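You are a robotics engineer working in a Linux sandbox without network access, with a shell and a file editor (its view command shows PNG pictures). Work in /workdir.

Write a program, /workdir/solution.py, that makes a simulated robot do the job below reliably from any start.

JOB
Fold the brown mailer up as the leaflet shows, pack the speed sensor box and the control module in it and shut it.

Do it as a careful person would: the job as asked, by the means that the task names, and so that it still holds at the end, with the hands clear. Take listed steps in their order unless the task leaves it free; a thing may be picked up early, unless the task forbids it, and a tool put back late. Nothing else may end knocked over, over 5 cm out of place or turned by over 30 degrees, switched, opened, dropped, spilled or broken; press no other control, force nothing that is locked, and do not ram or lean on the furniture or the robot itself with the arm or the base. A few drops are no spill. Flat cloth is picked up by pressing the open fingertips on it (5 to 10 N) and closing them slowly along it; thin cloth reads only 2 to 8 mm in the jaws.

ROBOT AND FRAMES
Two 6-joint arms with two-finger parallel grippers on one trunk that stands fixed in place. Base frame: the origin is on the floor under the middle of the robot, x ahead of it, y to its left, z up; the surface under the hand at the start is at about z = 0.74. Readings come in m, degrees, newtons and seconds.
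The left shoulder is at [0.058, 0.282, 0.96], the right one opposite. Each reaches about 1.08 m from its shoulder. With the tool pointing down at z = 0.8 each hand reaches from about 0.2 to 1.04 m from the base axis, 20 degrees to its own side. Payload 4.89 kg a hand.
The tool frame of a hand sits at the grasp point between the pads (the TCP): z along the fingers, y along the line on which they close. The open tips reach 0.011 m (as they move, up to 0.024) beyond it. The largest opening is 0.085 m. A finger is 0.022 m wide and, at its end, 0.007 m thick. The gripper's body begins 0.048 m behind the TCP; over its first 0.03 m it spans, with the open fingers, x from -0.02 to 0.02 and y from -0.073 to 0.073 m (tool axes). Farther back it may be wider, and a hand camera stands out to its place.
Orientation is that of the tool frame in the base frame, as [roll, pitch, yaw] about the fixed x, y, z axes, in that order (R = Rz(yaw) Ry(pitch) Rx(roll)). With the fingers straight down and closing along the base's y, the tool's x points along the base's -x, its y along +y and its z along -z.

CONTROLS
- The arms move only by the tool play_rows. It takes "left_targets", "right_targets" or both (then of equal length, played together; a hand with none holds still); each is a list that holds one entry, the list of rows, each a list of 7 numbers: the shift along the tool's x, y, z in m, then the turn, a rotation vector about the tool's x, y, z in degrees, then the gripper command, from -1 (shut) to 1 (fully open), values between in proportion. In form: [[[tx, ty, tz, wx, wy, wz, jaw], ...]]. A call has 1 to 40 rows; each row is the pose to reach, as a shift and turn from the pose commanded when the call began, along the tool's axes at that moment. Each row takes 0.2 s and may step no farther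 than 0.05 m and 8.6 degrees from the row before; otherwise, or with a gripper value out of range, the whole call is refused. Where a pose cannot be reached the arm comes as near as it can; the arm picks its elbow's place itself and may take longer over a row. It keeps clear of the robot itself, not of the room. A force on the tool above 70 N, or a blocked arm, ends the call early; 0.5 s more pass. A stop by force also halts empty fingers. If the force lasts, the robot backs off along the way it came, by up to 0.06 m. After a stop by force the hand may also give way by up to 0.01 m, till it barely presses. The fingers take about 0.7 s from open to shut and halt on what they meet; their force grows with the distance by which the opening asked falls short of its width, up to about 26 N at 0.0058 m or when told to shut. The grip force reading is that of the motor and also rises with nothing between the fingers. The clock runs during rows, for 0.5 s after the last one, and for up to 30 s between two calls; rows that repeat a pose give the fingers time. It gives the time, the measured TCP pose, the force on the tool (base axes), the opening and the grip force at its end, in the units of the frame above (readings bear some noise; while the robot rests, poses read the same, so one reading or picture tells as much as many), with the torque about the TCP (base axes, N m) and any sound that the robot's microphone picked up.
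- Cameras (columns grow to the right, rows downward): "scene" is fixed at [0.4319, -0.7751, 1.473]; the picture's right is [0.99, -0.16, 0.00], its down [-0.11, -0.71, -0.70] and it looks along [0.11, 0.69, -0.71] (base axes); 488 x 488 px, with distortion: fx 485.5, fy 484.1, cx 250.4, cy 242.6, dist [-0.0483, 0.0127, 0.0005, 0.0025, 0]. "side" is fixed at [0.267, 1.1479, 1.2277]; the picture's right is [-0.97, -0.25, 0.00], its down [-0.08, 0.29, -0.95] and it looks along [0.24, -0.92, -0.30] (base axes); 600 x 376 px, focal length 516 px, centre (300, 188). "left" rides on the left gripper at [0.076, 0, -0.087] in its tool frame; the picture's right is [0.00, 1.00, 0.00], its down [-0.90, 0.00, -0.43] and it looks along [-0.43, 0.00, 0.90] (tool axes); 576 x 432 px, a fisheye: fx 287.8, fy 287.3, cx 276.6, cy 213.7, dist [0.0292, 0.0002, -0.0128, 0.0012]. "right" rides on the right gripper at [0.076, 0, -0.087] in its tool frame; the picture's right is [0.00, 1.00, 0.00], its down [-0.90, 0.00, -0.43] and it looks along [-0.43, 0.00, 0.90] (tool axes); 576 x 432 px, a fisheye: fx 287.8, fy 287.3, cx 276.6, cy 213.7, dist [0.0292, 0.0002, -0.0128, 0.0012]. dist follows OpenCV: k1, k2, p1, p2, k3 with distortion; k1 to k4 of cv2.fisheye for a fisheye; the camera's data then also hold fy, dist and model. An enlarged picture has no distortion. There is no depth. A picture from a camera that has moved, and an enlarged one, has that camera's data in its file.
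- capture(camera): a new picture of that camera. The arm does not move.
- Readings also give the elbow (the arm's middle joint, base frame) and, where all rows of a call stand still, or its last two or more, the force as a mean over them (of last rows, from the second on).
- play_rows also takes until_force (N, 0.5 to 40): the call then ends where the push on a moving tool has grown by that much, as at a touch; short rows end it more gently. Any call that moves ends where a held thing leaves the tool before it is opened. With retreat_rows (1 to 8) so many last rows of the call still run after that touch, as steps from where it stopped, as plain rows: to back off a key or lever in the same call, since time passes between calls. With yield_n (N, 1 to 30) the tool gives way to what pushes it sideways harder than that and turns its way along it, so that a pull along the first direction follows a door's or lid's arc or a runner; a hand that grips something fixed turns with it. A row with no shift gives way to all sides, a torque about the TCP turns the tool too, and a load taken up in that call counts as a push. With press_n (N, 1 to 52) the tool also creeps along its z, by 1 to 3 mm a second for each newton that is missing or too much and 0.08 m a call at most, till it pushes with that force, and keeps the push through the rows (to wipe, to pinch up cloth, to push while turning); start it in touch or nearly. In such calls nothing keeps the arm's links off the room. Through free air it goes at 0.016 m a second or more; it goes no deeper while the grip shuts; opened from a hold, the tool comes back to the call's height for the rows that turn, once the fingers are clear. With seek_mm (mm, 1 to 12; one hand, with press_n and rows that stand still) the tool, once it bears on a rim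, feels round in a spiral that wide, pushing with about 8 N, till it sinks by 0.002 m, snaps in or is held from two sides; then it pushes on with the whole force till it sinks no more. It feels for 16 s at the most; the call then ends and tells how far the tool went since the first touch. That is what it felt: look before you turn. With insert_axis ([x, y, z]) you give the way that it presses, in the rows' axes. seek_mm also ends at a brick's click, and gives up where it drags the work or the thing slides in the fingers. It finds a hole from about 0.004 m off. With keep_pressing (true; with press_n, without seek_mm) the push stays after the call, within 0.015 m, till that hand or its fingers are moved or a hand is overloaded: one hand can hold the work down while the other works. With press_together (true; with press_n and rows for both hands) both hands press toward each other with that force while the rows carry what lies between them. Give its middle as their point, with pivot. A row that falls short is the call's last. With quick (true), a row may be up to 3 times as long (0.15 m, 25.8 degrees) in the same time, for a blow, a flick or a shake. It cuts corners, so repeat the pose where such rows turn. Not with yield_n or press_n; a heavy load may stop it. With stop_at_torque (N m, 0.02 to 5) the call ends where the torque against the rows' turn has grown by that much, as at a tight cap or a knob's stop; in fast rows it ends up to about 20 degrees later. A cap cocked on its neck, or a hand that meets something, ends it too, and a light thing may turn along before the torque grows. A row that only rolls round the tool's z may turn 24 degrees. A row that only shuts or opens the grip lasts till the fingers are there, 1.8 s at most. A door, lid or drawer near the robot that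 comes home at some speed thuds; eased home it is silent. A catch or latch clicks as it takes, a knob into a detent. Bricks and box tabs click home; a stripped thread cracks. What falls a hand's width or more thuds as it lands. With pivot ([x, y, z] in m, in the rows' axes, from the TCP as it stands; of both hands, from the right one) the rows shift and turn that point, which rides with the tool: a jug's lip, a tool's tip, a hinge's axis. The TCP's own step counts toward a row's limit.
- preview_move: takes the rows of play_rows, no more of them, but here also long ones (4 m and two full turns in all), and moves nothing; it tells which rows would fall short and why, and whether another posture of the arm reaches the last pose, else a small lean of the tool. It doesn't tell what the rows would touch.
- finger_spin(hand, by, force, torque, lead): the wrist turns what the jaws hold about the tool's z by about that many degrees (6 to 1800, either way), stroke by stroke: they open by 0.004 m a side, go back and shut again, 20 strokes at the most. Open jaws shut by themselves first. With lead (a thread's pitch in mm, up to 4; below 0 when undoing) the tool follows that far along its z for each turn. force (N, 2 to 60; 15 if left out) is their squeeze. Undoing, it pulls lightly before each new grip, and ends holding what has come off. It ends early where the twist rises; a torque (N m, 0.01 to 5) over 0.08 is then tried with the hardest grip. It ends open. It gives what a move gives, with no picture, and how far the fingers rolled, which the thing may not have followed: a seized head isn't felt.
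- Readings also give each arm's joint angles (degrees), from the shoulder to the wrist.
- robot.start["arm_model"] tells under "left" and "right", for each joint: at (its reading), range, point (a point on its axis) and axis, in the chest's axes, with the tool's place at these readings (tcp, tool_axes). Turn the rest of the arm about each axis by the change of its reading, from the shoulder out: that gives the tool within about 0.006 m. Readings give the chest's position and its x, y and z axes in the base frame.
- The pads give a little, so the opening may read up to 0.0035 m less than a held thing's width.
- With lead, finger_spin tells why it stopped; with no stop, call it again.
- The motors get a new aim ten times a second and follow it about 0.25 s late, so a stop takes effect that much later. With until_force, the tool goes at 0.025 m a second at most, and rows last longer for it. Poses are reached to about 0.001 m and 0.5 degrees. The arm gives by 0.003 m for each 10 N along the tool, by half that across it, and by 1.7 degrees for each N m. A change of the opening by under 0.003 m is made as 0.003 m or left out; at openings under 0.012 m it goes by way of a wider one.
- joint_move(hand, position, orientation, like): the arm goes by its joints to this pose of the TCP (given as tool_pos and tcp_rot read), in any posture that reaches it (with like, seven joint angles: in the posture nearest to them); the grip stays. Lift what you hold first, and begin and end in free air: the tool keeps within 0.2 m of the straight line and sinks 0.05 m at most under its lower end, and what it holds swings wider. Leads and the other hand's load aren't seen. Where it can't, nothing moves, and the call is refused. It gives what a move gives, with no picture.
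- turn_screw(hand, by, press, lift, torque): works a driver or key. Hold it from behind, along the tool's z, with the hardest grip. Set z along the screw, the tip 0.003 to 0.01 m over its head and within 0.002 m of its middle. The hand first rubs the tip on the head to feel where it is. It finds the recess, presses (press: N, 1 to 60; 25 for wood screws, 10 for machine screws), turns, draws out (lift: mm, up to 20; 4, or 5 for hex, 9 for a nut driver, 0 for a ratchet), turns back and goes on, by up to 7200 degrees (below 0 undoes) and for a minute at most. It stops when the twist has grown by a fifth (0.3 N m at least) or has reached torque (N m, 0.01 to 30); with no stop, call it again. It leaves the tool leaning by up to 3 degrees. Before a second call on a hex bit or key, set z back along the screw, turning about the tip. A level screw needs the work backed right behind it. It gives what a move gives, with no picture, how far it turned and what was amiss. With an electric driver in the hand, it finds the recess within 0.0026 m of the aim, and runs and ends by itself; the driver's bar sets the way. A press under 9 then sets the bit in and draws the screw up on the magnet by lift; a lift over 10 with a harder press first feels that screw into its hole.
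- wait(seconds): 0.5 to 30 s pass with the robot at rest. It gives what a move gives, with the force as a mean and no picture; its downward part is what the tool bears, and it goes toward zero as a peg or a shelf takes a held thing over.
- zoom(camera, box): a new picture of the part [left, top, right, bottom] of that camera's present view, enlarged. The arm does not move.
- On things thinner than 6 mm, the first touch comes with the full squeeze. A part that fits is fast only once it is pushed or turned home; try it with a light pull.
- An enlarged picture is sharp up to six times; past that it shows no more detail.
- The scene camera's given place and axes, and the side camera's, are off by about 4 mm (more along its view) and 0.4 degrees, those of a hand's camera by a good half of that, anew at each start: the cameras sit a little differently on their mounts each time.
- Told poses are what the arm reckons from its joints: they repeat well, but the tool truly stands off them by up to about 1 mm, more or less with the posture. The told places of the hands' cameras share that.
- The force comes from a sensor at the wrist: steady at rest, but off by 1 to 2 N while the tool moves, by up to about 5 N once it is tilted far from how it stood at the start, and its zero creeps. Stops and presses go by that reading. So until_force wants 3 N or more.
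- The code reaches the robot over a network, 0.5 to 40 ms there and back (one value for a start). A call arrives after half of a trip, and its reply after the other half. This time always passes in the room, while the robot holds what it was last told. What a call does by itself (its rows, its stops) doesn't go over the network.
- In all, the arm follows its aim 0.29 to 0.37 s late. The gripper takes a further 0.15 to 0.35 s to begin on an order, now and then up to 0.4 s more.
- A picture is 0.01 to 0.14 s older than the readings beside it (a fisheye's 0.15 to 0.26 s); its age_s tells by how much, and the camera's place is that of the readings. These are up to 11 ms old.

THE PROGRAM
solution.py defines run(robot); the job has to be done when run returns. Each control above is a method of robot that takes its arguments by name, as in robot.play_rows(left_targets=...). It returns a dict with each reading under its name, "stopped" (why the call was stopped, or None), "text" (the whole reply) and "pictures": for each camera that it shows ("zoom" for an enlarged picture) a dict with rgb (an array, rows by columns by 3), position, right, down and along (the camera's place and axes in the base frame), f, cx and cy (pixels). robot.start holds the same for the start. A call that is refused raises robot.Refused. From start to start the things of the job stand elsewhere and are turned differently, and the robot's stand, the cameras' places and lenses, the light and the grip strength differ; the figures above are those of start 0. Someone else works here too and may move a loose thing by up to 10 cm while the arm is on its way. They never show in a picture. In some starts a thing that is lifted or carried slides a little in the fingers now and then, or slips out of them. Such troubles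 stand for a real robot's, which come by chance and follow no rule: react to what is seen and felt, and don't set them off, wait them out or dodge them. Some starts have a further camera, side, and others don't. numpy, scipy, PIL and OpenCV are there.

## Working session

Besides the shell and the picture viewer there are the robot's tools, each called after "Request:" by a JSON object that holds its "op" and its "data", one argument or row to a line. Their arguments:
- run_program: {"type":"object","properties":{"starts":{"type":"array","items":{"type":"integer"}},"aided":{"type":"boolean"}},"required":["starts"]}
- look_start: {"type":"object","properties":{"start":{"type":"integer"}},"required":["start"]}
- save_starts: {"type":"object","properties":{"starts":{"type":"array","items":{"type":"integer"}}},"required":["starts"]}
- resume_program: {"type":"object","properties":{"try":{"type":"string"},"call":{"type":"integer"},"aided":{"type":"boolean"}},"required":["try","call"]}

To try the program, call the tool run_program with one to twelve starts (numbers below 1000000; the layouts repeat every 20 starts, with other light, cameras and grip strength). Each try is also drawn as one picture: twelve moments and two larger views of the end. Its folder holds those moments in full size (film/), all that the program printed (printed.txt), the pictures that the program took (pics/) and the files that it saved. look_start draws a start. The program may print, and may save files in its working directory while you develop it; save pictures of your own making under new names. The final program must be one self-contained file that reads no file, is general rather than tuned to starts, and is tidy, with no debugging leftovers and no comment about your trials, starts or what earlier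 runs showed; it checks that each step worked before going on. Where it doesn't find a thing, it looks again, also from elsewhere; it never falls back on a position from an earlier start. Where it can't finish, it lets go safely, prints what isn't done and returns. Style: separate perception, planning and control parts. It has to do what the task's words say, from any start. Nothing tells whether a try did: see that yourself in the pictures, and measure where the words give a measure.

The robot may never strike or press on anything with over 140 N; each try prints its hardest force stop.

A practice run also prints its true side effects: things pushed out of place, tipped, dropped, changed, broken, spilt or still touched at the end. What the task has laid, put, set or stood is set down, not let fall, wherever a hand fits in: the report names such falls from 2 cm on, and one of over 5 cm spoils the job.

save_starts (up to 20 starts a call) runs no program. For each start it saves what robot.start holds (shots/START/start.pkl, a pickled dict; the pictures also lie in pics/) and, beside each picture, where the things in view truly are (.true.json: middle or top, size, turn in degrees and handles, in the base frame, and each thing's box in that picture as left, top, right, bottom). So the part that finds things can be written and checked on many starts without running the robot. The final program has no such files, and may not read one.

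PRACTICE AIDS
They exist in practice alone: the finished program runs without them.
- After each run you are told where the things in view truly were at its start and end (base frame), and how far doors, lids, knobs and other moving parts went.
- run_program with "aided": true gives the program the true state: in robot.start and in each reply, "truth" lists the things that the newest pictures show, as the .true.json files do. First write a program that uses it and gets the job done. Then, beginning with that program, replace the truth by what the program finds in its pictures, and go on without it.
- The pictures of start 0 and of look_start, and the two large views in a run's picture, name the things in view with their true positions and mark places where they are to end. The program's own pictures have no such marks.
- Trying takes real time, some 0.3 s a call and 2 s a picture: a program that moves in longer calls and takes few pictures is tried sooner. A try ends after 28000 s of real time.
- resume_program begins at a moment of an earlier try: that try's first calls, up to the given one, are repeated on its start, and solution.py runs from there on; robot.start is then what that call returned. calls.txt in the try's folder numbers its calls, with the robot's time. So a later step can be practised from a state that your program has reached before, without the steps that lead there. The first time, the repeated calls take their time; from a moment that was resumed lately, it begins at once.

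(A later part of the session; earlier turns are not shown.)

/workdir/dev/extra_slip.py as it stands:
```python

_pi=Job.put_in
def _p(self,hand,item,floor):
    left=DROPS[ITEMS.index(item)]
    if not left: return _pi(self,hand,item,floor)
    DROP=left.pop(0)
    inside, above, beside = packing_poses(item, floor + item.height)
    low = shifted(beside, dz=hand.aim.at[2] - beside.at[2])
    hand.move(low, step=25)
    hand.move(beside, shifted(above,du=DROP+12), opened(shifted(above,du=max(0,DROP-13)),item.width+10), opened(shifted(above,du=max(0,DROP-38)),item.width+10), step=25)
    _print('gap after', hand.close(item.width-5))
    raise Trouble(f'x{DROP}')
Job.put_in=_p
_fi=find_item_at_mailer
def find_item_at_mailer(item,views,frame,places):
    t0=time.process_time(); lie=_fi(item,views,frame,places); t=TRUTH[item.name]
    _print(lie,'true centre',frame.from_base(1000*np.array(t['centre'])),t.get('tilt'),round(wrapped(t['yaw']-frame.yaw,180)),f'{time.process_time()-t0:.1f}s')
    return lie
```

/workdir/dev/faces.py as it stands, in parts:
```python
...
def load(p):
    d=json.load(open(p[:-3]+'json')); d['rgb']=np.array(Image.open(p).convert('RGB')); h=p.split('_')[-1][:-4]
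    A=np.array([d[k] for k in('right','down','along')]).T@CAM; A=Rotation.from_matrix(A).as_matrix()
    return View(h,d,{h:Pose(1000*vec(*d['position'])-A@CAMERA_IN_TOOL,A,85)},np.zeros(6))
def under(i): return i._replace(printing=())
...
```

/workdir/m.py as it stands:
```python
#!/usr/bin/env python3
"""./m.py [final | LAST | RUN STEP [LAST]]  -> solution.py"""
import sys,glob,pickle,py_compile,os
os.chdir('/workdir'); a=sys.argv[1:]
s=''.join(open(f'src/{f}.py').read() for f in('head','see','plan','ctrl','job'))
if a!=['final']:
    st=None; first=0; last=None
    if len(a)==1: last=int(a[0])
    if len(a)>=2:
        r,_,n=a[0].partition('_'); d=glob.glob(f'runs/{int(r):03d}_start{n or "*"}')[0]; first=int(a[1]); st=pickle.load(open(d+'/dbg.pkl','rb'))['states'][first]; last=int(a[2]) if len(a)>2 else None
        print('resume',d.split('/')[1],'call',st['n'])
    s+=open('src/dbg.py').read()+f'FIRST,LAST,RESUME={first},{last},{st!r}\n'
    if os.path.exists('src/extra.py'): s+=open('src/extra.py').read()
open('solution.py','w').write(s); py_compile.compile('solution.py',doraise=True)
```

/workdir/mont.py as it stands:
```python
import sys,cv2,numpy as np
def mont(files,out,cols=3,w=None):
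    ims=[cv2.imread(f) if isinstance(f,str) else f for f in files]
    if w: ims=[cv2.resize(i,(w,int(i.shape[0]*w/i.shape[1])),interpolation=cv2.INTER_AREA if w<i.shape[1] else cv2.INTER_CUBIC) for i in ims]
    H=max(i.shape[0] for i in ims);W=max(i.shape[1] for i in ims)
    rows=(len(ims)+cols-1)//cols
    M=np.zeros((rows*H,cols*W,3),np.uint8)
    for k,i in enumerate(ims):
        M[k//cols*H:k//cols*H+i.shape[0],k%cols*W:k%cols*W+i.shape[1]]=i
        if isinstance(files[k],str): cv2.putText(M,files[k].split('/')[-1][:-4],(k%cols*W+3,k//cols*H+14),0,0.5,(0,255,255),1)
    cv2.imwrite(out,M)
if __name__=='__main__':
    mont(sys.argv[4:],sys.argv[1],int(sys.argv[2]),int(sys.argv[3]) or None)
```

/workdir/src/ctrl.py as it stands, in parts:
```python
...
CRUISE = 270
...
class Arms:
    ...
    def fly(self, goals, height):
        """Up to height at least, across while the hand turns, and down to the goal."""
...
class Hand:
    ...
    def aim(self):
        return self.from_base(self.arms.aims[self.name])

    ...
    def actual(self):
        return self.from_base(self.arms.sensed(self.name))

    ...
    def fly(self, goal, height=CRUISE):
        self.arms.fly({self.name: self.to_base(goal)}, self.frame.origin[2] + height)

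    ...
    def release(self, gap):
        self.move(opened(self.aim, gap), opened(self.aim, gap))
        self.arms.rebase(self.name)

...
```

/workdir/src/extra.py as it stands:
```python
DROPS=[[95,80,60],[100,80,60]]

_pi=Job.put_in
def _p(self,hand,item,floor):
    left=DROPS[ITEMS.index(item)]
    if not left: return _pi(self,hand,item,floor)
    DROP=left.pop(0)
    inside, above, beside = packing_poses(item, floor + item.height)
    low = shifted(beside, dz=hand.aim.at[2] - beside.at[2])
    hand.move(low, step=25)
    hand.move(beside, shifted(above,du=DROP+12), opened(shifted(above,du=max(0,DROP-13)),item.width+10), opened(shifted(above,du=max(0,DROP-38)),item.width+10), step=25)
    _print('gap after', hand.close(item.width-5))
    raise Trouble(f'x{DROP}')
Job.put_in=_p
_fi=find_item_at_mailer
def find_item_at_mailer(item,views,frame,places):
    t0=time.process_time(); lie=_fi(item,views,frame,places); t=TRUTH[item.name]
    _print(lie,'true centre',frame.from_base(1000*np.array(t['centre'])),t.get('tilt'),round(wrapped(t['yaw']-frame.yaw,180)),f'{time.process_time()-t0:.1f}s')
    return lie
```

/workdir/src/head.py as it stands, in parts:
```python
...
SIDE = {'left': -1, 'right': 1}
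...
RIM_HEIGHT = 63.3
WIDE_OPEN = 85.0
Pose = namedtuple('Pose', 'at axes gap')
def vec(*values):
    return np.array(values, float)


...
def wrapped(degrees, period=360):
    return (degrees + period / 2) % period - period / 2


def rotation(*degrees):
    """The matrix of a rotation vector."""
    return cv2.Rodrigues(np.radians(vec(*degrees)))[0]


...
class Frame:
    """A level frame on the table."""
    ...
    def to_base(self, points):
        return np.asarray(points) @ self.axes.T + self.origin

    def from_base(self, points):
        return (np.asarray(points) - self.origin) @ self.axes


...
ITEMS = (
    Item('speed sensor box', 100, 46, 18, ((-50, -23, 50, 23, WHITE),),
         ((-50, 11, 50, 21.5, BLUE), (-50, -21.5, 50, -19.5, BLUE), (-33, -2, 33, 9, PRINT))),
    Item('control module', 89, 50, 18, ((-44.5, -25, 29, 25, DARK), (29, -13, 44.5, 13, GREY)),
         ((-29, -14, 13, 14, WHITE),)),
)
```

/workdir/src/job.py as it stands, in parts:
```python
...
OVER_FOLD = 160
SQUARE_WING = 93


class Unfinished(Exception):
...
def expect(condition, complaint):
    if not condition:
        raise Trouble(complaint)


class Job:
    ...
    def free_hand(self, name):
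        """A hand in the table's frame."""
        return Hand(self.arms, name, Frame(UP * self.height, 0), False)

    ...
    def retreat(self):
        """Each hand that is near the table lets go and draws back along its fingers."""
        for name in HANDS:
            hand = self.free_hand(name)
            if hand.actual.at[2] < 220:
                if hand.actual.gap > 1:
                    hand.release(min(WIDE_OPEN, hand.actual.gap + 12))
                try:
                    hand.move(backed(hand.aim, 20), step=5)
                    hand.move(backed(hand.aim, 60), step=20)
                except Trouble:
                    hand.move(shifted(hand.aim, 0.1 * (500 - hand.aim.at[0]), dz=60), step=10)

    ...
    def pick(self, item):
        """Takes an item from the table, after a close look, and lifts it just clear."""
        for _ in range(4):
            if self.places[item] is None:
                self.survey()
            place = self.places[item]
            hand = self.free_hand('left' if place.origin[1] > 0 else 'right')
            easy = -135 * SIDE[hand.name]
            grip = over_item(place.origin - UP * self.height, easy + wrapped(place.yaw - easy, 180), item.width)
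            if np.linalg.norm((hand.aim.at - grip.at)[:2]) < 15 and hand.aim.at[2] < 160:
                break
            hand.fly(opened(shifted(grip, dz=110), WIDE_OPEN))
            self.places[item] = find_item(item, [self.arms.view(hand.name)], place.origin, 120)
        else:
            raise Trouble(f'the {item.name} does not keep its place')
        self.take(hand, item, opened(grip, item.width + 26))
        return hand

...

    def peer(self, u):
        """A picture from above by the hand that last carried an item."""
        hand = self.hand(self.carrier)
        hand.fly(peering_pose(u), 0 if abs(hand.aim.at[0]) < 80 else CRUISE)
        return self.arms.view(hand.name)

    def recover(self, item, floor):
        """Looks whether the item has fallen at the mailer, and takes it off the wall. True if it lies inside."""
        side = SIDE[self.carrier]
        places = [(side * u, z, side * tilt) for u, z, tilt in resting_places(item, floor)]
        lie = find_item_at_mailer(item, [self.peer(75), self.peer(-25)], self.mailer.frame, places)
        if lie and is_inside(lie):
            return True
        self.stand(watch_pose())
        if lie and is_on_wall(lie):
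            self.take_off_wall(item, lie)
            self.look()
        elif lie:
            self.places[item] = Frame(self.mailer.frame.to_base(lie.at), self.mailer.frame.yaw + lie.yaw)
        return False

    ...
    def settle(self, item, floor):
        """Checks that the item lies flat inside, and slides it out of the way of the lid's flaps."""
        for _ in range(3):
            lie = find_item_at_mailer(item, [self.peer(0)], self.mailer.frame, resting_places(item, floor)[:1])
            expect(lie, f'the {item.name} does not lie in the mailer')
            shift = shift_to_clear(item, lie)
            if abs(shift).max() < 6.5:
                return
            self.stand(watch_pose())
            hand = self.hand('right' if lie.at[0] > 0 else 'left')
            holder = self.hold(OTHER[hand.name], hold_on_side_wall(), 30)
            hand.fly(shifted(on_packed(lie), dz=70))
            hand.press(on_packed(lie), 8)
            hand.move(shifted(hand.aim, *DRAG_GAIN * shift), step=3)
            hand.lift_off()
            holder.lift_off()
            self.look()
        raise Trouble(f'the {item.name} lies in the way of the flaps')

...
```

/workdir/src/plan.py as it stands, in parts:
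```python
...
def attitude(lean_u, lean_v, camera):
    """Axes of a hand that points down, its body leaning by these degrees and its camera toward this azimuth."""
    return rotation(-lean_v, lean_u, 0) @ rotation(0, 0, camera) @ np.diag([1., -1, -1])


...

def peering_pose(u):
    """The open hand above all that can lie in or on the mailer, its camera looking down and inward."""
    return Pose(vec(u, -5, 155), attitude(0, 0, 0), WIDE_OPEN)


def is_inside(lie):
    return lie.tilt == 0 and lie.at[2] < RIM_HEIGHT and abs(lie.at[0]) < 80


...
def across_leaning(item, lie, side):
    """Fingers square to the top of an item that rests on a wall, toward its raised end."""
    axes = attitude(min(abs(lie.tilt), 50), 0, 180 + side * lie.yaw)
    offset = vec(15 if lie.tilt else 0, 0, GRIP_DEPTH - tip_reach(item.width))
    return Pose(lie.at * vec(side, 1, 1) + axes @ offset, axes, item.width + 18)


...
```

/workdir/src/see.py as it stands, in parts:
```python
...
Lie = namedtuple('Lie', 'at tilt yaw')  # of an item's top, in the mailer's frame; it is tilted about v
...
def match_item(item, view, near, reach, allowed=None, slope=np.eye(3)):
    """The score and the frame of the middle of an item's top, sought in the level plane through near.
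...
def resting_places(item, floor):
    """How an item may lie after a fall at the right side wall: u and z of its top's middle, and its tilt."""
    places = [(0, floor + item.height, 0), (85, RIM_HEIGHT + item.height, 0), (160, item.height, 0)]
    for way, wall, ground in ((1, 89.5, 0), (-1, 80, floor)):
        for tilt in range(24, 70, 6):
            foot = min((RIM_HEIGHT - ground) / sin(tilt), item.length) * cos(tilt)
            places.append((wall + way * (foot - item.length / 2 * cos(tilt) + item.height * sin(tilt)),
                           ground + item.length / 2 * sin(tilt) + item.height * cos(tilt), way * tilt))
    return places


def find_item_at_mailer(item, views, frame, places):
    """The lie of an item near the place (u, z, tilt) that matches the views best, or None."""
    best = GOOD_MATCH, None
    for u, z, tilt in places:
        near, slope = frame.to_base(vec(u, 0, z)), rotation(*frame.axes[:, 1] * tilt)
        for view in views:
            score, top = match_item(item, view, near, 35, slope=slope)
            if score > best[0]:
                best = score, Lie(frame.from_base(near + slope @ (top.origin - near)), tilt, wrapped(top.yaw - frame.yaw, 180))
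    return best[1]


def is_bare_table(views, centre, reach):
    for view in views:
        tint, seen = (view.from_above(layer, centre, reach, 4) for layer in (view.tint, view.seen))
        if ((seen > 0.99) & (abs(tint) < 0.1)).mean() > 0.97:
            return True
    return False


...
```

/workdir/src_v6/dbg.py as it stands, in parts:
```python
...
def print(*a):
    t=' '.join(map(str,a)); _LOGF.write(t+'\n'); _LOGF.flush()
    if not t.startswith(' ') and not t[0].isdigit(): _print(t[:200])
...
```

Request:
{"op": "resume_program", "data": {
  "try": "059_start37",
  "call": 312,
  "aided": true
}}

```text
start 37: the program ran to its end; ended at 911 s after 104 calls; force stops 0; side effects: speed sensor box was let fall 3 cm into its place; picture: runs/069_start37/film.png
truly, at the start (base frame, m): brown mailer middle [0.665, 0.009, 0.741], turned 59.0 degrees; speed sensor box middle [0.668, 0.227, 0.749], turned -56.0 degrees; brown mailer inside top [0.662, 0.011, 0.743], turned 59.0 degrees; control module middle [0.639, -0.448, 0.749], turned 168.0 degrees; brown mailer right lid wing middle [0.579, 0.178, 0.741], turned to 0.0 degrees (shut 90.0, open 0.0); brown mailer lid middle [0.527, 0.093, 0.741], turned to -0.0 degrees (shut 90.0, open 0.0); brown mailer right back ear middle [0.653, 0.143, 0.741], turned to 0.0 degrees (shut 90.0, open 0.0); brown mailer back wall middle [0.595, 0.052, 0.741], turned to -0.0 degrees (shut 90.0, open 0.0); brown mailer tuck flap middle [0.462, 0.133, 0.741], turned to -0.0 degrees (shut 90.0, open 0.0); brown mailer right outer wall middle [0.727, 0.11, 0.741], turned to -0.0 degrees (shut 90.0, open 0.0); brown mailer right wall top middle [0.744, 0.139, 0.741], turned to -0.0 degrees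 (shut 90.0, open 0.0); brown mailer left lid wing middle [0.476, 0.009, 0.741], turned to 0.0 degrees (shut 90.0, open 0.0); brown mailer right inner wall middle [0.761, 0.167, 0.741], turned to -0.0 degrees (shut 90.0, open 0.0); brown mailer left back ear middle [0.541, -0.041, 0.741], turned to 0.0 degrees (shut 90.0, open 0.0); brown mailer right front ear middle [0.789, 0.059, 0.741], turned to -0.0 degrees (shut 90.0, open 0.0); brown mailer front wall middle [0.735, -0.033, 0.741], turned to 0.0 degrees (shut 90.0, open 0.0)
truly, at the end (base frame, m): brown mailer middle [0.52, 0.002, 0.741], turned -96.0 degrees; speed sensor box middle [0.501, 0.049, 0.783], turned 84.0 degrees; brown mailer inside top [0.524, 0.001, 0.743], turned -96.0 degrees; control module middle [0.639, -0.448, 0.749], turned 168.0 degrees; brown mailer tuck flap middle [0.637, -0.01, 0.905], turned to 31.9 degrees (shut 90.0, open 0.0); brown mailer left lid wing middle [0.613, 0.092, 0.84], turned to 0.1 degrees (shut 90.0, open 0.0); brown mailer right lid wing middle [0.593, -0.105, 0.84], turned to 0.1 degrees (shut 90.0, open 0.0); brown mailer lid middle [0.603, -0.007, 0.84], turned to -38.2 degrees (shut 90.0, open 0.0); brown mailer left wall top middle [0.528, 0.086, 0.802], turned to 86.5 degrees (shut 90.0, open 0.0); brown mailer right wall top middle [0.511, -0.083, 0.802], turned to 82.4 degrees (shut 90.0, open 0.0); brown mailer left back ear middle [0.557, 0.083, 0.77], turned to 89.4 degrees (shut 90.0, open 0.0); brown mailer right back ear middle [0.541, -0.086, 0.77], turned to 89.4 degrees (shut 90.0, open 0.0); brown mailer left outer wall middle [0.528, 0.09, 0.772], turned to 89.5 degrees (shut 90.0, open 0.0); brown mailer left inner wall middle [0.528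, 0.083, 0.773], turned to 92.8 degrees (shut 90.0, open 0.0); brown mailer back wall middle [0.571, -0.004, 0.772], turned to 89.3 degrees (shut 90.0, open 0.0); brown mailer right inner wall middle [0.512, -0.08, 0.773], turned to 96.9 degrees (shut 90.0, open 0.0)
truly, parts that move: brown mailer right lid wing turns from 90 (shut) to 0 (open) degrees: 0 at the start, 0 to 0.1 on the way, 0.1 at the end; brown mailer lid turns from 90 (shut) to 0 (open) degrees: -0 at the start, -39.9 to -0 on the way, -38.2 at the end; brown mailer right back ear turns from 90 (shut) to 0 (open) degrees: 0 at the start, 0 to 89.4 on the way, 89.4 at the end; brown mailer back wall turns from 90 (shut) to 0 (open) degrees: -0 at the start, -0 to 89.3 on the way, 89.3 at the end; brown mailer tuck flap turns from 90 (shut) to 0 (open) degrees: -0 at the start, -0 to 32.1 on the way, 31.9 at the end; brown mailer right outer wall turns from 90 (shut) to 0 (open) degrees: -0 at the start, -0 to 89.6 on the way, 89.6 at the end; brown mailer right wall top turns from 90 (shut) to 0 (open) degrees: -0 at the start, -0 to 82.4 on the way, 82.4 at the end; brown mailer left lid wing turns from 90 (shut) to 0 (open) degrees: 0 at the start, 0 to 0.1 on the way, 0.1 at the end
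gap after 41.300000000000004
Trouble while trying to pack the speed sensor box: x95.
Lie(at=array([-172.9,  -13.3,   18. ]), tilt=0, yaw=np.float64(6.940318460633534)) true centre [-174.   -13.7    9. ] 180 7 10.0s
gap after 41.300000000000004
Trouble while trying to pack the speed sensor box: x80.
None true centre [-56.6 -10.6  47. ] 131 0 10.1s
Trouble while trying to pack the speed sensor box: not everything is in sight.
Lie(at=array([ -7.4, -68.1,  81.3]), tilt=0, yaw=np.float64(-1.738270085878355)) true centre [-56.7 -10.4  47. ] 131 0 9.9s
Trouble while trying to pack the speed sensor box: the speed sensor box is not in the fingers.
Lie(at=array([ 36.3, -87.7,  11.6]), tilt=24, yaw=np.float64(-8.08052688866917)) true centre [-56.7 -10.6  47. ] 131 0 10.5s
Trouble while trying to pack the speed sensor box: the speed sensor box is not in the fingers.
None true centre [-47.  -22.2  43. ] 139 0 10.2s
Trouble while trying to pack the speed sensor box: not everything is in sight.
Not done: pack the speed sensor box; pack the control module; fold the wings and the tuck flap; set the wings square; shut the lid.
```

```bash
cd /workdir; grep -n "capture" runs/069_start37/calls.txt | awk '{printf "%s ",$1}' | cut -c1-400; echo; ls runs/069_start37/pics/*.png | sed 's#.*/##' | tr '\n' ' '; grep look runs/069_start37/log.txt | cut -c1-100
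```

```text
2:2 3:3 5:5 6:6 8:8 17:17 21:21 31:31 32:32 35:35 46:46 47:47 50:50 62:62 63:63 65:65 66:66 68:68 69:69 71:71 72:72 74:74 75:75 76:76 77:77 79:79 95:95 96:96 98:98 113:113 114:114 116:116 132:132 133:133 135:135 149:149 150:150 152:152 169:169 170:170 172:172 177:177 181:181 182:182 184:184 201:201 202:202 204:204 209:209 223:223 224:224 226:226 229:229 243:243 244:244 246:246 249:249 269:269 270:

358_right.png 360_left.png 372_left.png 373_right.png 375_left.png 377_left.png 381_left.png 393_left.png 394_right.png 396_left.png 398_left.png 402_left.png 404_left.png 405_right.png 407_left.png 408_right.png 410_left.png 411_right.png 413_left.png 414_right.png 417_left.png 418_right.png 420_left.png 422_left.png 432_left.png 433_right.png 436_left.png 438_left.png 448_left.png 449_right.png 451_right.png 453_right.png 457_left.png 458_right.png 460_left.png 461_right.png 463_left.png 464_right.png 466_left.png 467_right.png   [327] look at [0.9 0.9] 0.4 mis 0.000 err [1.6 0.9] -0.3
  [347] look at [1.6 1. ] 0.4 mis 0.019 err [1.6 0.3] 0.0
  [369] look at [1.6 0.7] 0.3 mis 0.020 err [1.5 0.1] 0.1
  [384] look at [1.6 0.9] 0.4 mis 0.019 err [1.5 0.3] 0.1
  [399] look at [ -0.  -13.5] -5.6 mis 0.030 err [ 1.7 -1. ] -0.1
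```

```bash
cd /workdir; P=runs/069_start37/pics; python mont.py v/m.png 2 500 $P/393_left.png $P/394_right.png $P/396_left.png $P/398_left.png; cat > dev/lean.py <<'E'
exec(open('/workdir/dev/faces.py').read().split("if __name__")[0])
fr=Frame(vec(532,0,740),-89.3); it=ITEMS[0]
for n in('394_right','396_left','398_left'):
    v=load(f'/workdir/runs/069_start37/pics/{n}.png')
    for u,z,t in resting_places(it,3)[11:]:
        near, slope = fr.to_base(vec(-u, 0, z)), rotation(*fr.axes[:, 1] * -t)
        s,f=match_item(under(it),v,near,35,slope=slope); print(n,-t,round(s,2),fr.from_base(near+slope@(f.origin-near)),vec(-u,z))
E
python dev/lean.py
```

```text
394_right 24 0.82 [-59. -12.  54.] [-27.  40.]
394_right 30 0.84 [-50. -11.  57.] [-28.  44.]
394_right 36 0.86 [-46. -11.  59.] [-29.  47.]
394_right 42 0.87 [-47. -11.  58.] [-38.  50.]
394_right 48 0.88 [-49. -11.  55.] [-46.  52.]
394_right 54 0.88 [-51. -11.  53.] [-51.  54.]
394_right 60 0.88 [-52. -12.  51.] [-55.  55.]
394_right 66 0.85 [-54. -12.  50.] [-57.  56.]
396_left 24 0.56 [-62. -10.  55.] [-27.  40.]
396_left 30 0.64 [-68.  -9.  67.] [-28.  44.]
396_left 36 0.71 [-75.  -9.  81.] [-29.  47.]
396_left 42 0.86 [-69.  -8.  78.] [-38.  50.]
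396_left 48 0.86 [-57.  -9.  65.] [-46.  52.]
396_left 54 0.78 [-46.  -9.  48.] [-51.  54.]
396_left 60 0.67 [-61.  -9.  67.] [-55.  55.]
396_left 66 0.64 [-48. -14.  36.] [-57.  56.]
398_left 24 0.61 [-66. -11.  57.] [-27.  40.]
398_left 30 0.61 [-64.  -9.  65.] [-28.  44.]
398_left 36 0.59 [-61. -10.  71.] [-29.  47.]
398_left 42 0.63 [-57. -10.  67.] [-38.  50.]
398_left 48 0.64 [-53. -10.  60.] [-46.  52.]
398_left 54 0.72 [-45.  -9.  46.] [-51.  54.]
398_left 60 0.74 [-38.  -9.  27.] [-55.  55.]
398_left 66 0.7 [-28.  -8.  -9.] [-57.  56.]
```

View /workdir/v/m.png

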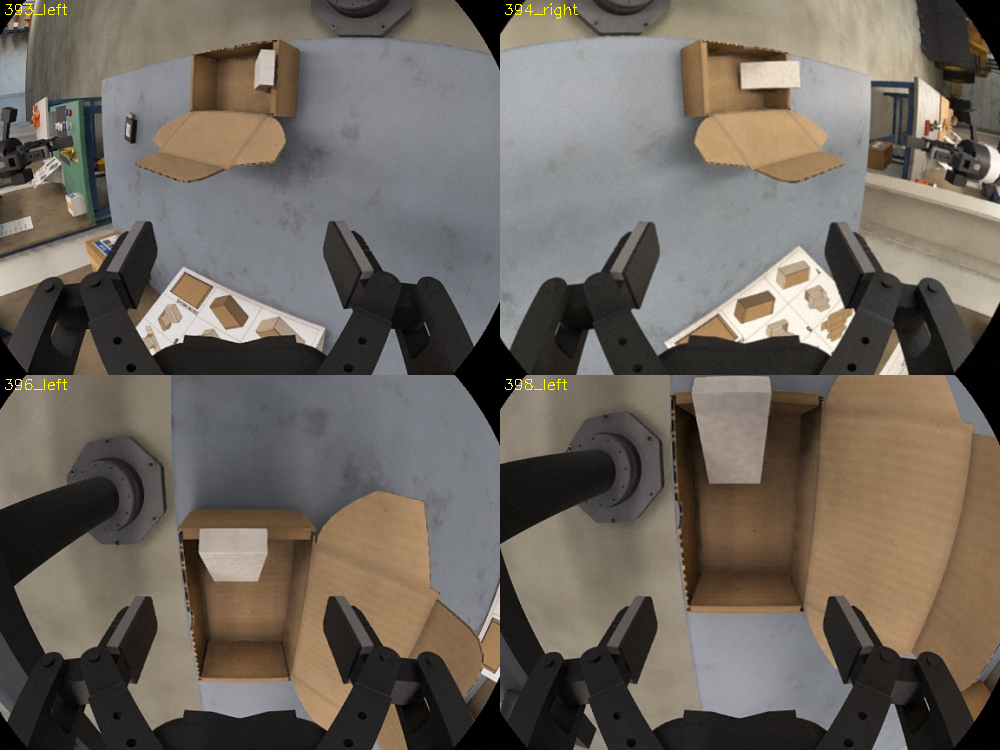

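```bash
cd /workdir; python - <<'E'
def sub(f,a,b):
    s=open(f).read(); assert s.count(a)==1,(f,a[:60],s.count(a)); open(f,'w').write(s.replace(a,b))
s=open('src/see.py').read(); a=s.index("def find_item_at_mailer("); b=s.index("def is_bare_table(")
s=s[:a]+'''def find_item_at_mailer(item, views, frame, places):
    """The lie of an item near one of the places (u, z, tilt), each judged in the view that faces it; or None."""
    best = GOOD_MATCH, None
    for u, z, tilt in places:
        near, slope = frame.to_base(vec(u, 0, z)), rotation(*frame.axes[:, 1] * tilt)
        view = max(views, key=lambda view: (view.place - near) @ slope[:, 2] / np.linalg.norm(view.place - near))
        score, top = match_item(item, view, near, 35, slope=slope)
        along, across, _ = (top.origin - near) @ frame.axes
        if score > best[0] and abs(along) < (15 if tilt else 45) and abs(across) < 32:
            at = frame.from_base(near + slope @ (top.origin - near))
            best = score, Lie(at, tilt, wrapped(top.yaw - frame.yaw, 180))
    return best[1]


'''+s[b:]
s=s.replace("(85, RIM_HEIGHT + item.height, 0), (160, item.height, 0)]","(85, RIM_HEIGHT + item.height, 0), (175, item.height, 0)]")
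open('src/see.py','w').write(s)
s=open('src/job.py').read(); a=s.index("    def peer(self, u):"); b=s.index("        if lie and is_inside(lie):")
s=s[:a]+'''    def peer(self):
        """A picture of the mailer from above, by the hand that last carried an item."""
        hand = self.hand(self.carrier)
        hand.fly(PEERING, 0 if abs(hand.aim.at[0]) < 80 else CRUISE)
        return self.arms.view(hand.name)

    def recover(self, item, floor):
        """Looks whether the item has fallen at the mailer, and takes it off the wall. True if it lies inside."""
        side = SIDE[self.carrier]
        places = [(side * u, z, side * tilt) for u, z, tilt in resting_places(item, floor)]
        lie = find_item_at_mailer(item, [*self.views, self.peer()], self.mailer.frame, places)
'''+s[b:]
s=s.replace("[self.peer(0)]","[self.peer()]")
open('src/job.py','w').write(s)
sub('src/plan.py','''def peering_pose(u):
    """The open hand above all that can lie in or on the mailer, its camera looking down and inward."""
    return Pose(vec(u, -5, 155), attitude(0, 0, 0), WIDE_OPEN)
''','''PEERING = Pose(vec(25, -5, 165), attitude(0, 0, 0), WIDE_OPEN)
''')
E
cat > dev/lean2.py <<'E'
exec(open('/workdir/dev/faces.py').read().split("if __name__")[0])
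import pickle
GOOD_MATCH=0
_m=match_item
for st in range(30,40):
    d=f'/workdir/runs/059_start{st}'; S=pickle.load(open(d+'/dbg.pkl','rb'))['states']
    caps=[int(l.split()[0]) for l in open(d+'/calls.txt') if 'capture' in l]
    pics=sorted(p for p in glob.glob(d+'/pics/*.png') if '/000_' not in p); assert len(pics)==len(caps),(len(pics),len(caps)); by=dict(zip(caps,pics)); out=[]
    for k,it,floor in((14,ITEMS[0],3),(15,ITEMS[1],21)):
        n=S[k]['n']; fr=Frame(*S[k]['mailer'][:2]); V=[load(by[n-1]),load(by[n])]
        if k==15: V.append(load(by[max(c for c in caps if c<n-1)]))
        side=(-1,1)[k-14]; best=0
        for u,z,t in resting_places(it,floor):
            u,t=side*u,side*t; near, slope = fr.to_base(vec(u, 0, z)), rotation(*fr.axes[:, 1] * t)
            v=max(V,key=lambda v:(v.place-near)@slope[:,2]/np.linalg.norm(v.place-near)); s,top=match_item(it,v,near,35,slope=slope)
            a,c,_=(top.origin-near)@fr.axes
            if abs(a)<(15 if t else 45) and abs(c)<32: best=max(best,s)
        out.append(round(best,2))
    print(st,out)
E
python dev/lean2.py
```

```text
30 [0.39, 0.43]
31 [0, 0.48]
32 [0, 0.41]
33 [0, 0.48]
34 [0.41, 0.45]
35 [0, 0.5]
36 [0.41, 0.44]
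37 [0, 0.46]
38 [0, 0.29]
39 [0, 0]
```

```bash
cd /workdir; (echo "DROPS=[[78,65,50],[100,80,65,50]]"; cat dev/extra_slip.py) > src/extra.py; ./m.py 59_37 14
```

```text
resume 059_start37 call 312
```

Request:
{"op": "resume_program", "data": {
  "try": "059_start37",
  "call": 312,
  "aided": true
}}

```text
start 37: the program ran to its end; ended at 1036 s after 194 calls; force stops 0; side effects: wj module is still touched; wj mailer front is still touched; wj mailer back is still touched; wj mailer lid is still touched; control module was let fall 4 cm into its place; picture: runs/070_start37/film.png
truly, at the start (base frame, m): brown mailer middle [0.665, 0.009, 0.741], turned 59.0 degrees; speed sensor box middle [0.668, 0.227, 0.749], turned -56.0 degrees; brown mailer inside top [0.662, 0.011, 0.743], turned 59.0 degrees; control module middle [0.639, -0.448, 0.749], turned 168.0 degrees; brown mailer right lid wing middle [0.579, 0.178, 0.741], turned to 0.0 degrees (shut 90.0, open 0.0); brown mailer lid middle [0.527, 0.093, 0.741], turned to -0.0 degrees (shut 90.0, open 0.0); brown mailer right back ear middle [0.653, 0.143, 0.741], turned to 0.0 degrees (shut 90.0, open 0.0); brown mailer back wall middle [0.595, 0.052, 0.741], turned to -0.0 degrees (shut 90.0, open 0.0); brown mailer tuck flap middle [0.462, 0.133, 0.741], turned to -0.0 degrees (shut 90.0, open 0.0); brown mailer right outer wall middle [0.727, 0.11, 0.741], turned to -0.0 degrees (shut 90.0, open 0.0); brown mailer right wall top middle [0.744, 0.139, 0.741], turned to -0.0 degrees (shut 90.0, open 0.0); brown mailer left lid wing middle [0.476, 0.009, 0.741], turned to 0.0 degrees (shut 90.0, open 0.0); brown mailer right inner wall middle [0.761, 0.167, 0.741],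 turned to -0.0 degrees (shut 90.0, open 0.0); brown mailer left back ear middle [0.541, -0.041, 0.741], turned to 0.0 degrees (shut 90.0, open 0.0); brown mailer right front ear middle [0.789, 0.059, 0.741], turned to -0.0 degrees (shut 90.0, open 0.0); brown mailer front wall middle [0.735, -0.033, 0.741], turned to 0.0 degrees (shut 90.0, open 0.0)
truly, at the end (base frame, m): brown mailer middle [0.669, 0.183, 0.982], turned -2.0 degrees; speed sensor box middle [0.693, 0.203, 0.974], turned 6.0 degrees; brown mailer inside top [0.669, 0.187, 0.981], turned -2.0 degrees; control module middle [0.638, 0.213, 0.997], turned 9.0 degrees; brown mailer left inner wall middle [0.593, 0.207, 1.018], turned to 93.9 degrees (shut 90.0, open 0.0); brown mailer left outer wall middle [0.586, 0.207, 1.018], turned to 89.5 degrees (shut 90.0, open 0.0); brown mailer left wall top middle [0.594, 0.226, 1.04], turned to 85.4 degrees (shut 90.0, open 0.0); brown mailer left back ear middle [0.587, 0.231, 0.997], turned to 89.4 degrees (shut 90.0, open 0.0); brown mailer left front ear middle [0.592, 0.183, 1.038], turned to 89.4 degrees (shut 90.0, open 0.0); brown mailer back wall middle [0.67, 0.244, 0.969], turned to 84.7 degrees (shut 90.0, open 0.0); brown mailer front wall middle [0.677, 0.162, 1.039], turned to 84.7 degrees (shut 90.0, open 0.0); brown mailer lid middle [0.675, 0.315, 0.986], turned to -47.5 degrees (shut 90.0, open 0.0); brown mailer right inner wall middle [0.754, 0.201, 0.993], turned to 97.4 degrees (shut 90.0, open 0.0); brown mailer left lid wing middle [0.578, 0.319, 1.001], turned to 0.1 degrees (shut 90.0, open 0.0); brown mailer right wall top middle [0.762, 0.22, 1.014], turned to 81.8 degrees (shut 90.0, open 0.0); brown mailer right outer wall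 middle [0.761, 0.2, 0.991], turned to 89.5 degrees (shut 90.0, open 0.0)
truly, parts that move: brown mailer right lid wing turns from 90 (shut) to 0 (open) degrees: 0 at the start, 0 to 0.1 on the way, 0.1 at the end; brown mailer lid turns from 90 (shut) to 0 (open) degrees: -0 at the start, -48.5 to -0 on the way, -47.5 at the end; brown mailer right back ear turns from 90 (shut) to 0 (open) degrees: 0 at the start, 0 to 89.4 on the way, 89.4 at the end; brown mailer back wall turns from 90 (shut) to 0 (open) degrees: -0 at the start, -0 to 89.3 on the way, 84.7 at the end; brown mailer tuck flap turns from 90 (shut) to 0 (open) degrees: -0 at the start, -0 to 32.1 on the way, 32.1 at the end; brown mailer right outer wall turns from 90 (shut) to 0 (open) degrees: -0 at the start, -0 to 89.6 on the way, 89.5 at the end; brown mailer right wall top turns from 90 (shut) to 0 (open) degrees: -0 at the start, -0 to 82.4 on the way, 81.8 at the end; brown mailer left lid wing turns from 90 (shut) to 0 (open) degrees: 0 at the start, 0 to 0.1 on the way, 0.1 at the end
gap after 45.199999999999996
Trouble while trying to pack the speed sensor box: x78.
Lie(at=array([-83. ,  -5. ,  81.3]), tilt=0, yaw=np.float64(1.035720138532355)) true centre [-84.6  -5.3  72. ] 4 1 5.5s
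gap after 41.300000000000004
Trouble while trying to pack the speed sensor box: x65.
Lie(at=array([-48.7,  -2. ,  50.8]), tilt=54, yaw=np.float64(-0.8479131425339403)) true centre [-55.8  -1.9  46. ] 48 0 5.3s
gap after 41.300000000000004
Trouble while trying to pack the speed sensor box: x50.
Lie(at=array([32.2, -5. , 44.5]), tilt=-42, yaw=np.float64(0.9721950170540907)) true centre [32.4 -4.9 39. ] 36 0 4.8s
Trouble while trying to pack the speed sensor box: the speed sensor box is not in the fingers.
Lie(at=array([26., -5., 21.]), tilt=0, yaw=np.float64(-0.4044495028498716)) true centre [26.3 -5.3 12. ] 0 0 5.1s
Lie(at=array([26., -5., 21.]), tilt=0, yaw=np.float64(-0.4044495028498716)) true centre [26.3 -5.3 12. ] 0 0 0.3s
Lie(at=array([15., -4., 21.]), tilt=0, yaw=np.float64(0.4291166616209239)) true centre [14.8 -4.5 12. ] 0 0 0.2s
gap after 50.2
Trouble while trying to pack the control module: x100.
Lie(at=array([57.7, -5. , 60.7]), tilt=-60, yaw=np.float64(1.999017888099516)) true centre [59.2 -5.1 57. ] 41 0 5.0s
gap after 45.199999999999996
Trouble while trying to pack the control module: x80.
None true centre [-37.2   3.6  30. ] 24 0 5.4s
Trouble while trying to pack the control module: the fingers met something beside the control module.
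Trouble while trying to pack the control module: the mailer does not look as it should.
Trouble while trying to pack the control module: the mailer does not look as it should.
Trouble while trying to pack the control module: the mailer does not look as it should.
Not done: pack the control module; fold the wings and the tuck flap; set the wings square; shut the lid.
```

```bash
cd /workdir; python - <<'E'
def sub(f,a,b):
    s=open(f).read(); assert s.count(a)==1,(f,a[:60],s.count(a)); open(f,'w').write(s.replace(a,b))
sub('src/job.py',"                    hand.release(min(WIDE_OPEN, hand.actual.gap + 12))\n","                    hand.release(max(hand.actual.gap, min(hand.actual.gap + 12, FITS_IN_TRAY)))\n")
sub('src/job.py',"SQUARE_WING = 93\n","SQUARE_WING = 93\nFITS_IN_TRAY = 62\n")
sub('src/job.py',"            place = self.places[item]\n            hand = self.free_hand(","            place = self.places[item]\n            expect(not is_between_walls(place.origin, self.mailer), f'the {item.name} lies askew in the mailer')\n            hand = self.free_hand(")
sub('src/plan.py',"def is_inside(lie):","def is_between_walls(point, mailer):\n    return mailer.angles.get('front', 0) > 45 and (abs(mailer.frame.from_base(point)[:2]) < (120, 65)).all()\n\n\ndef is_inside(lie):")
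sub('src/plan.py',"axes, item.width + 18)","axes, item.width + 14)")
E
(echo "DROPS=[[56],[112,88,72]]"; cat dev/extra_slip.py) > src/extra.py; ./m.py 59_37 14
```

```text
resume 059_start37 call 312
```

```bash
cd /workdir && ls && ls src && wc -l src/*.py solution.py && cat src/extra.py
```

```text
__pycache__
b.sh
dev
m.py
mont.py
pics
runs
shots
solution.py
src
src_v1
src_v2
src_v3
src_v4
src_v5
src_v6
start0
tr.py
v
ctrl.py
dbg.py
extra.py
head.py
job.py
plan.py
see.py
   186 src/ctrl.py
    74 src/dbg.py
    19 src/extra.py
   148 src/head.py
   586 src/job.py
   388 src/plan.py
   342 src/see.py
  1744 solution.py
  3487 total
DROPS=[[56],[112,88,72]]

_pi=Job.put_in
def _p(self,hand,item,floor):
    left=DROPS[ITEMS.index(item)]
    if not left: return _pi(self,hand,item,floor)
    DROP=left.pop(0)
    inside, above, beside = packing_poses(item, floor + item.height)
    low = shifted(beside, dz=hand.aim.at[2] - beside.at[2])
    hand.move(low, step=25)
    hand.move(beside, shifted(above,du=DROP+12), opened(shifted(above,du=max(0,DROP-13)),item.width+10), opened(shifted(above,du=max(0,DROP-38)),item.width+10), step=25)
    _print('gap after', hand.close(item.width-5))
    raise Trouble(f'x{DROP}')
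Job.put_in=_p
_fi=find_item_at_mailer
def find_item_at_mailer(item,views,frame,places):
    t0=time.process_time(); lie=_fi(item,views,frame,places); t=TRUTH[item.name]
    _print(lie,'true centre',frame.from_base(1000*np.array(t['centre'])),t.get('tilt'),round(wrapped(t['yaw']-frame.yaw,180)),f'{time.process_time()-t0:.1f}s')
    return lie
```

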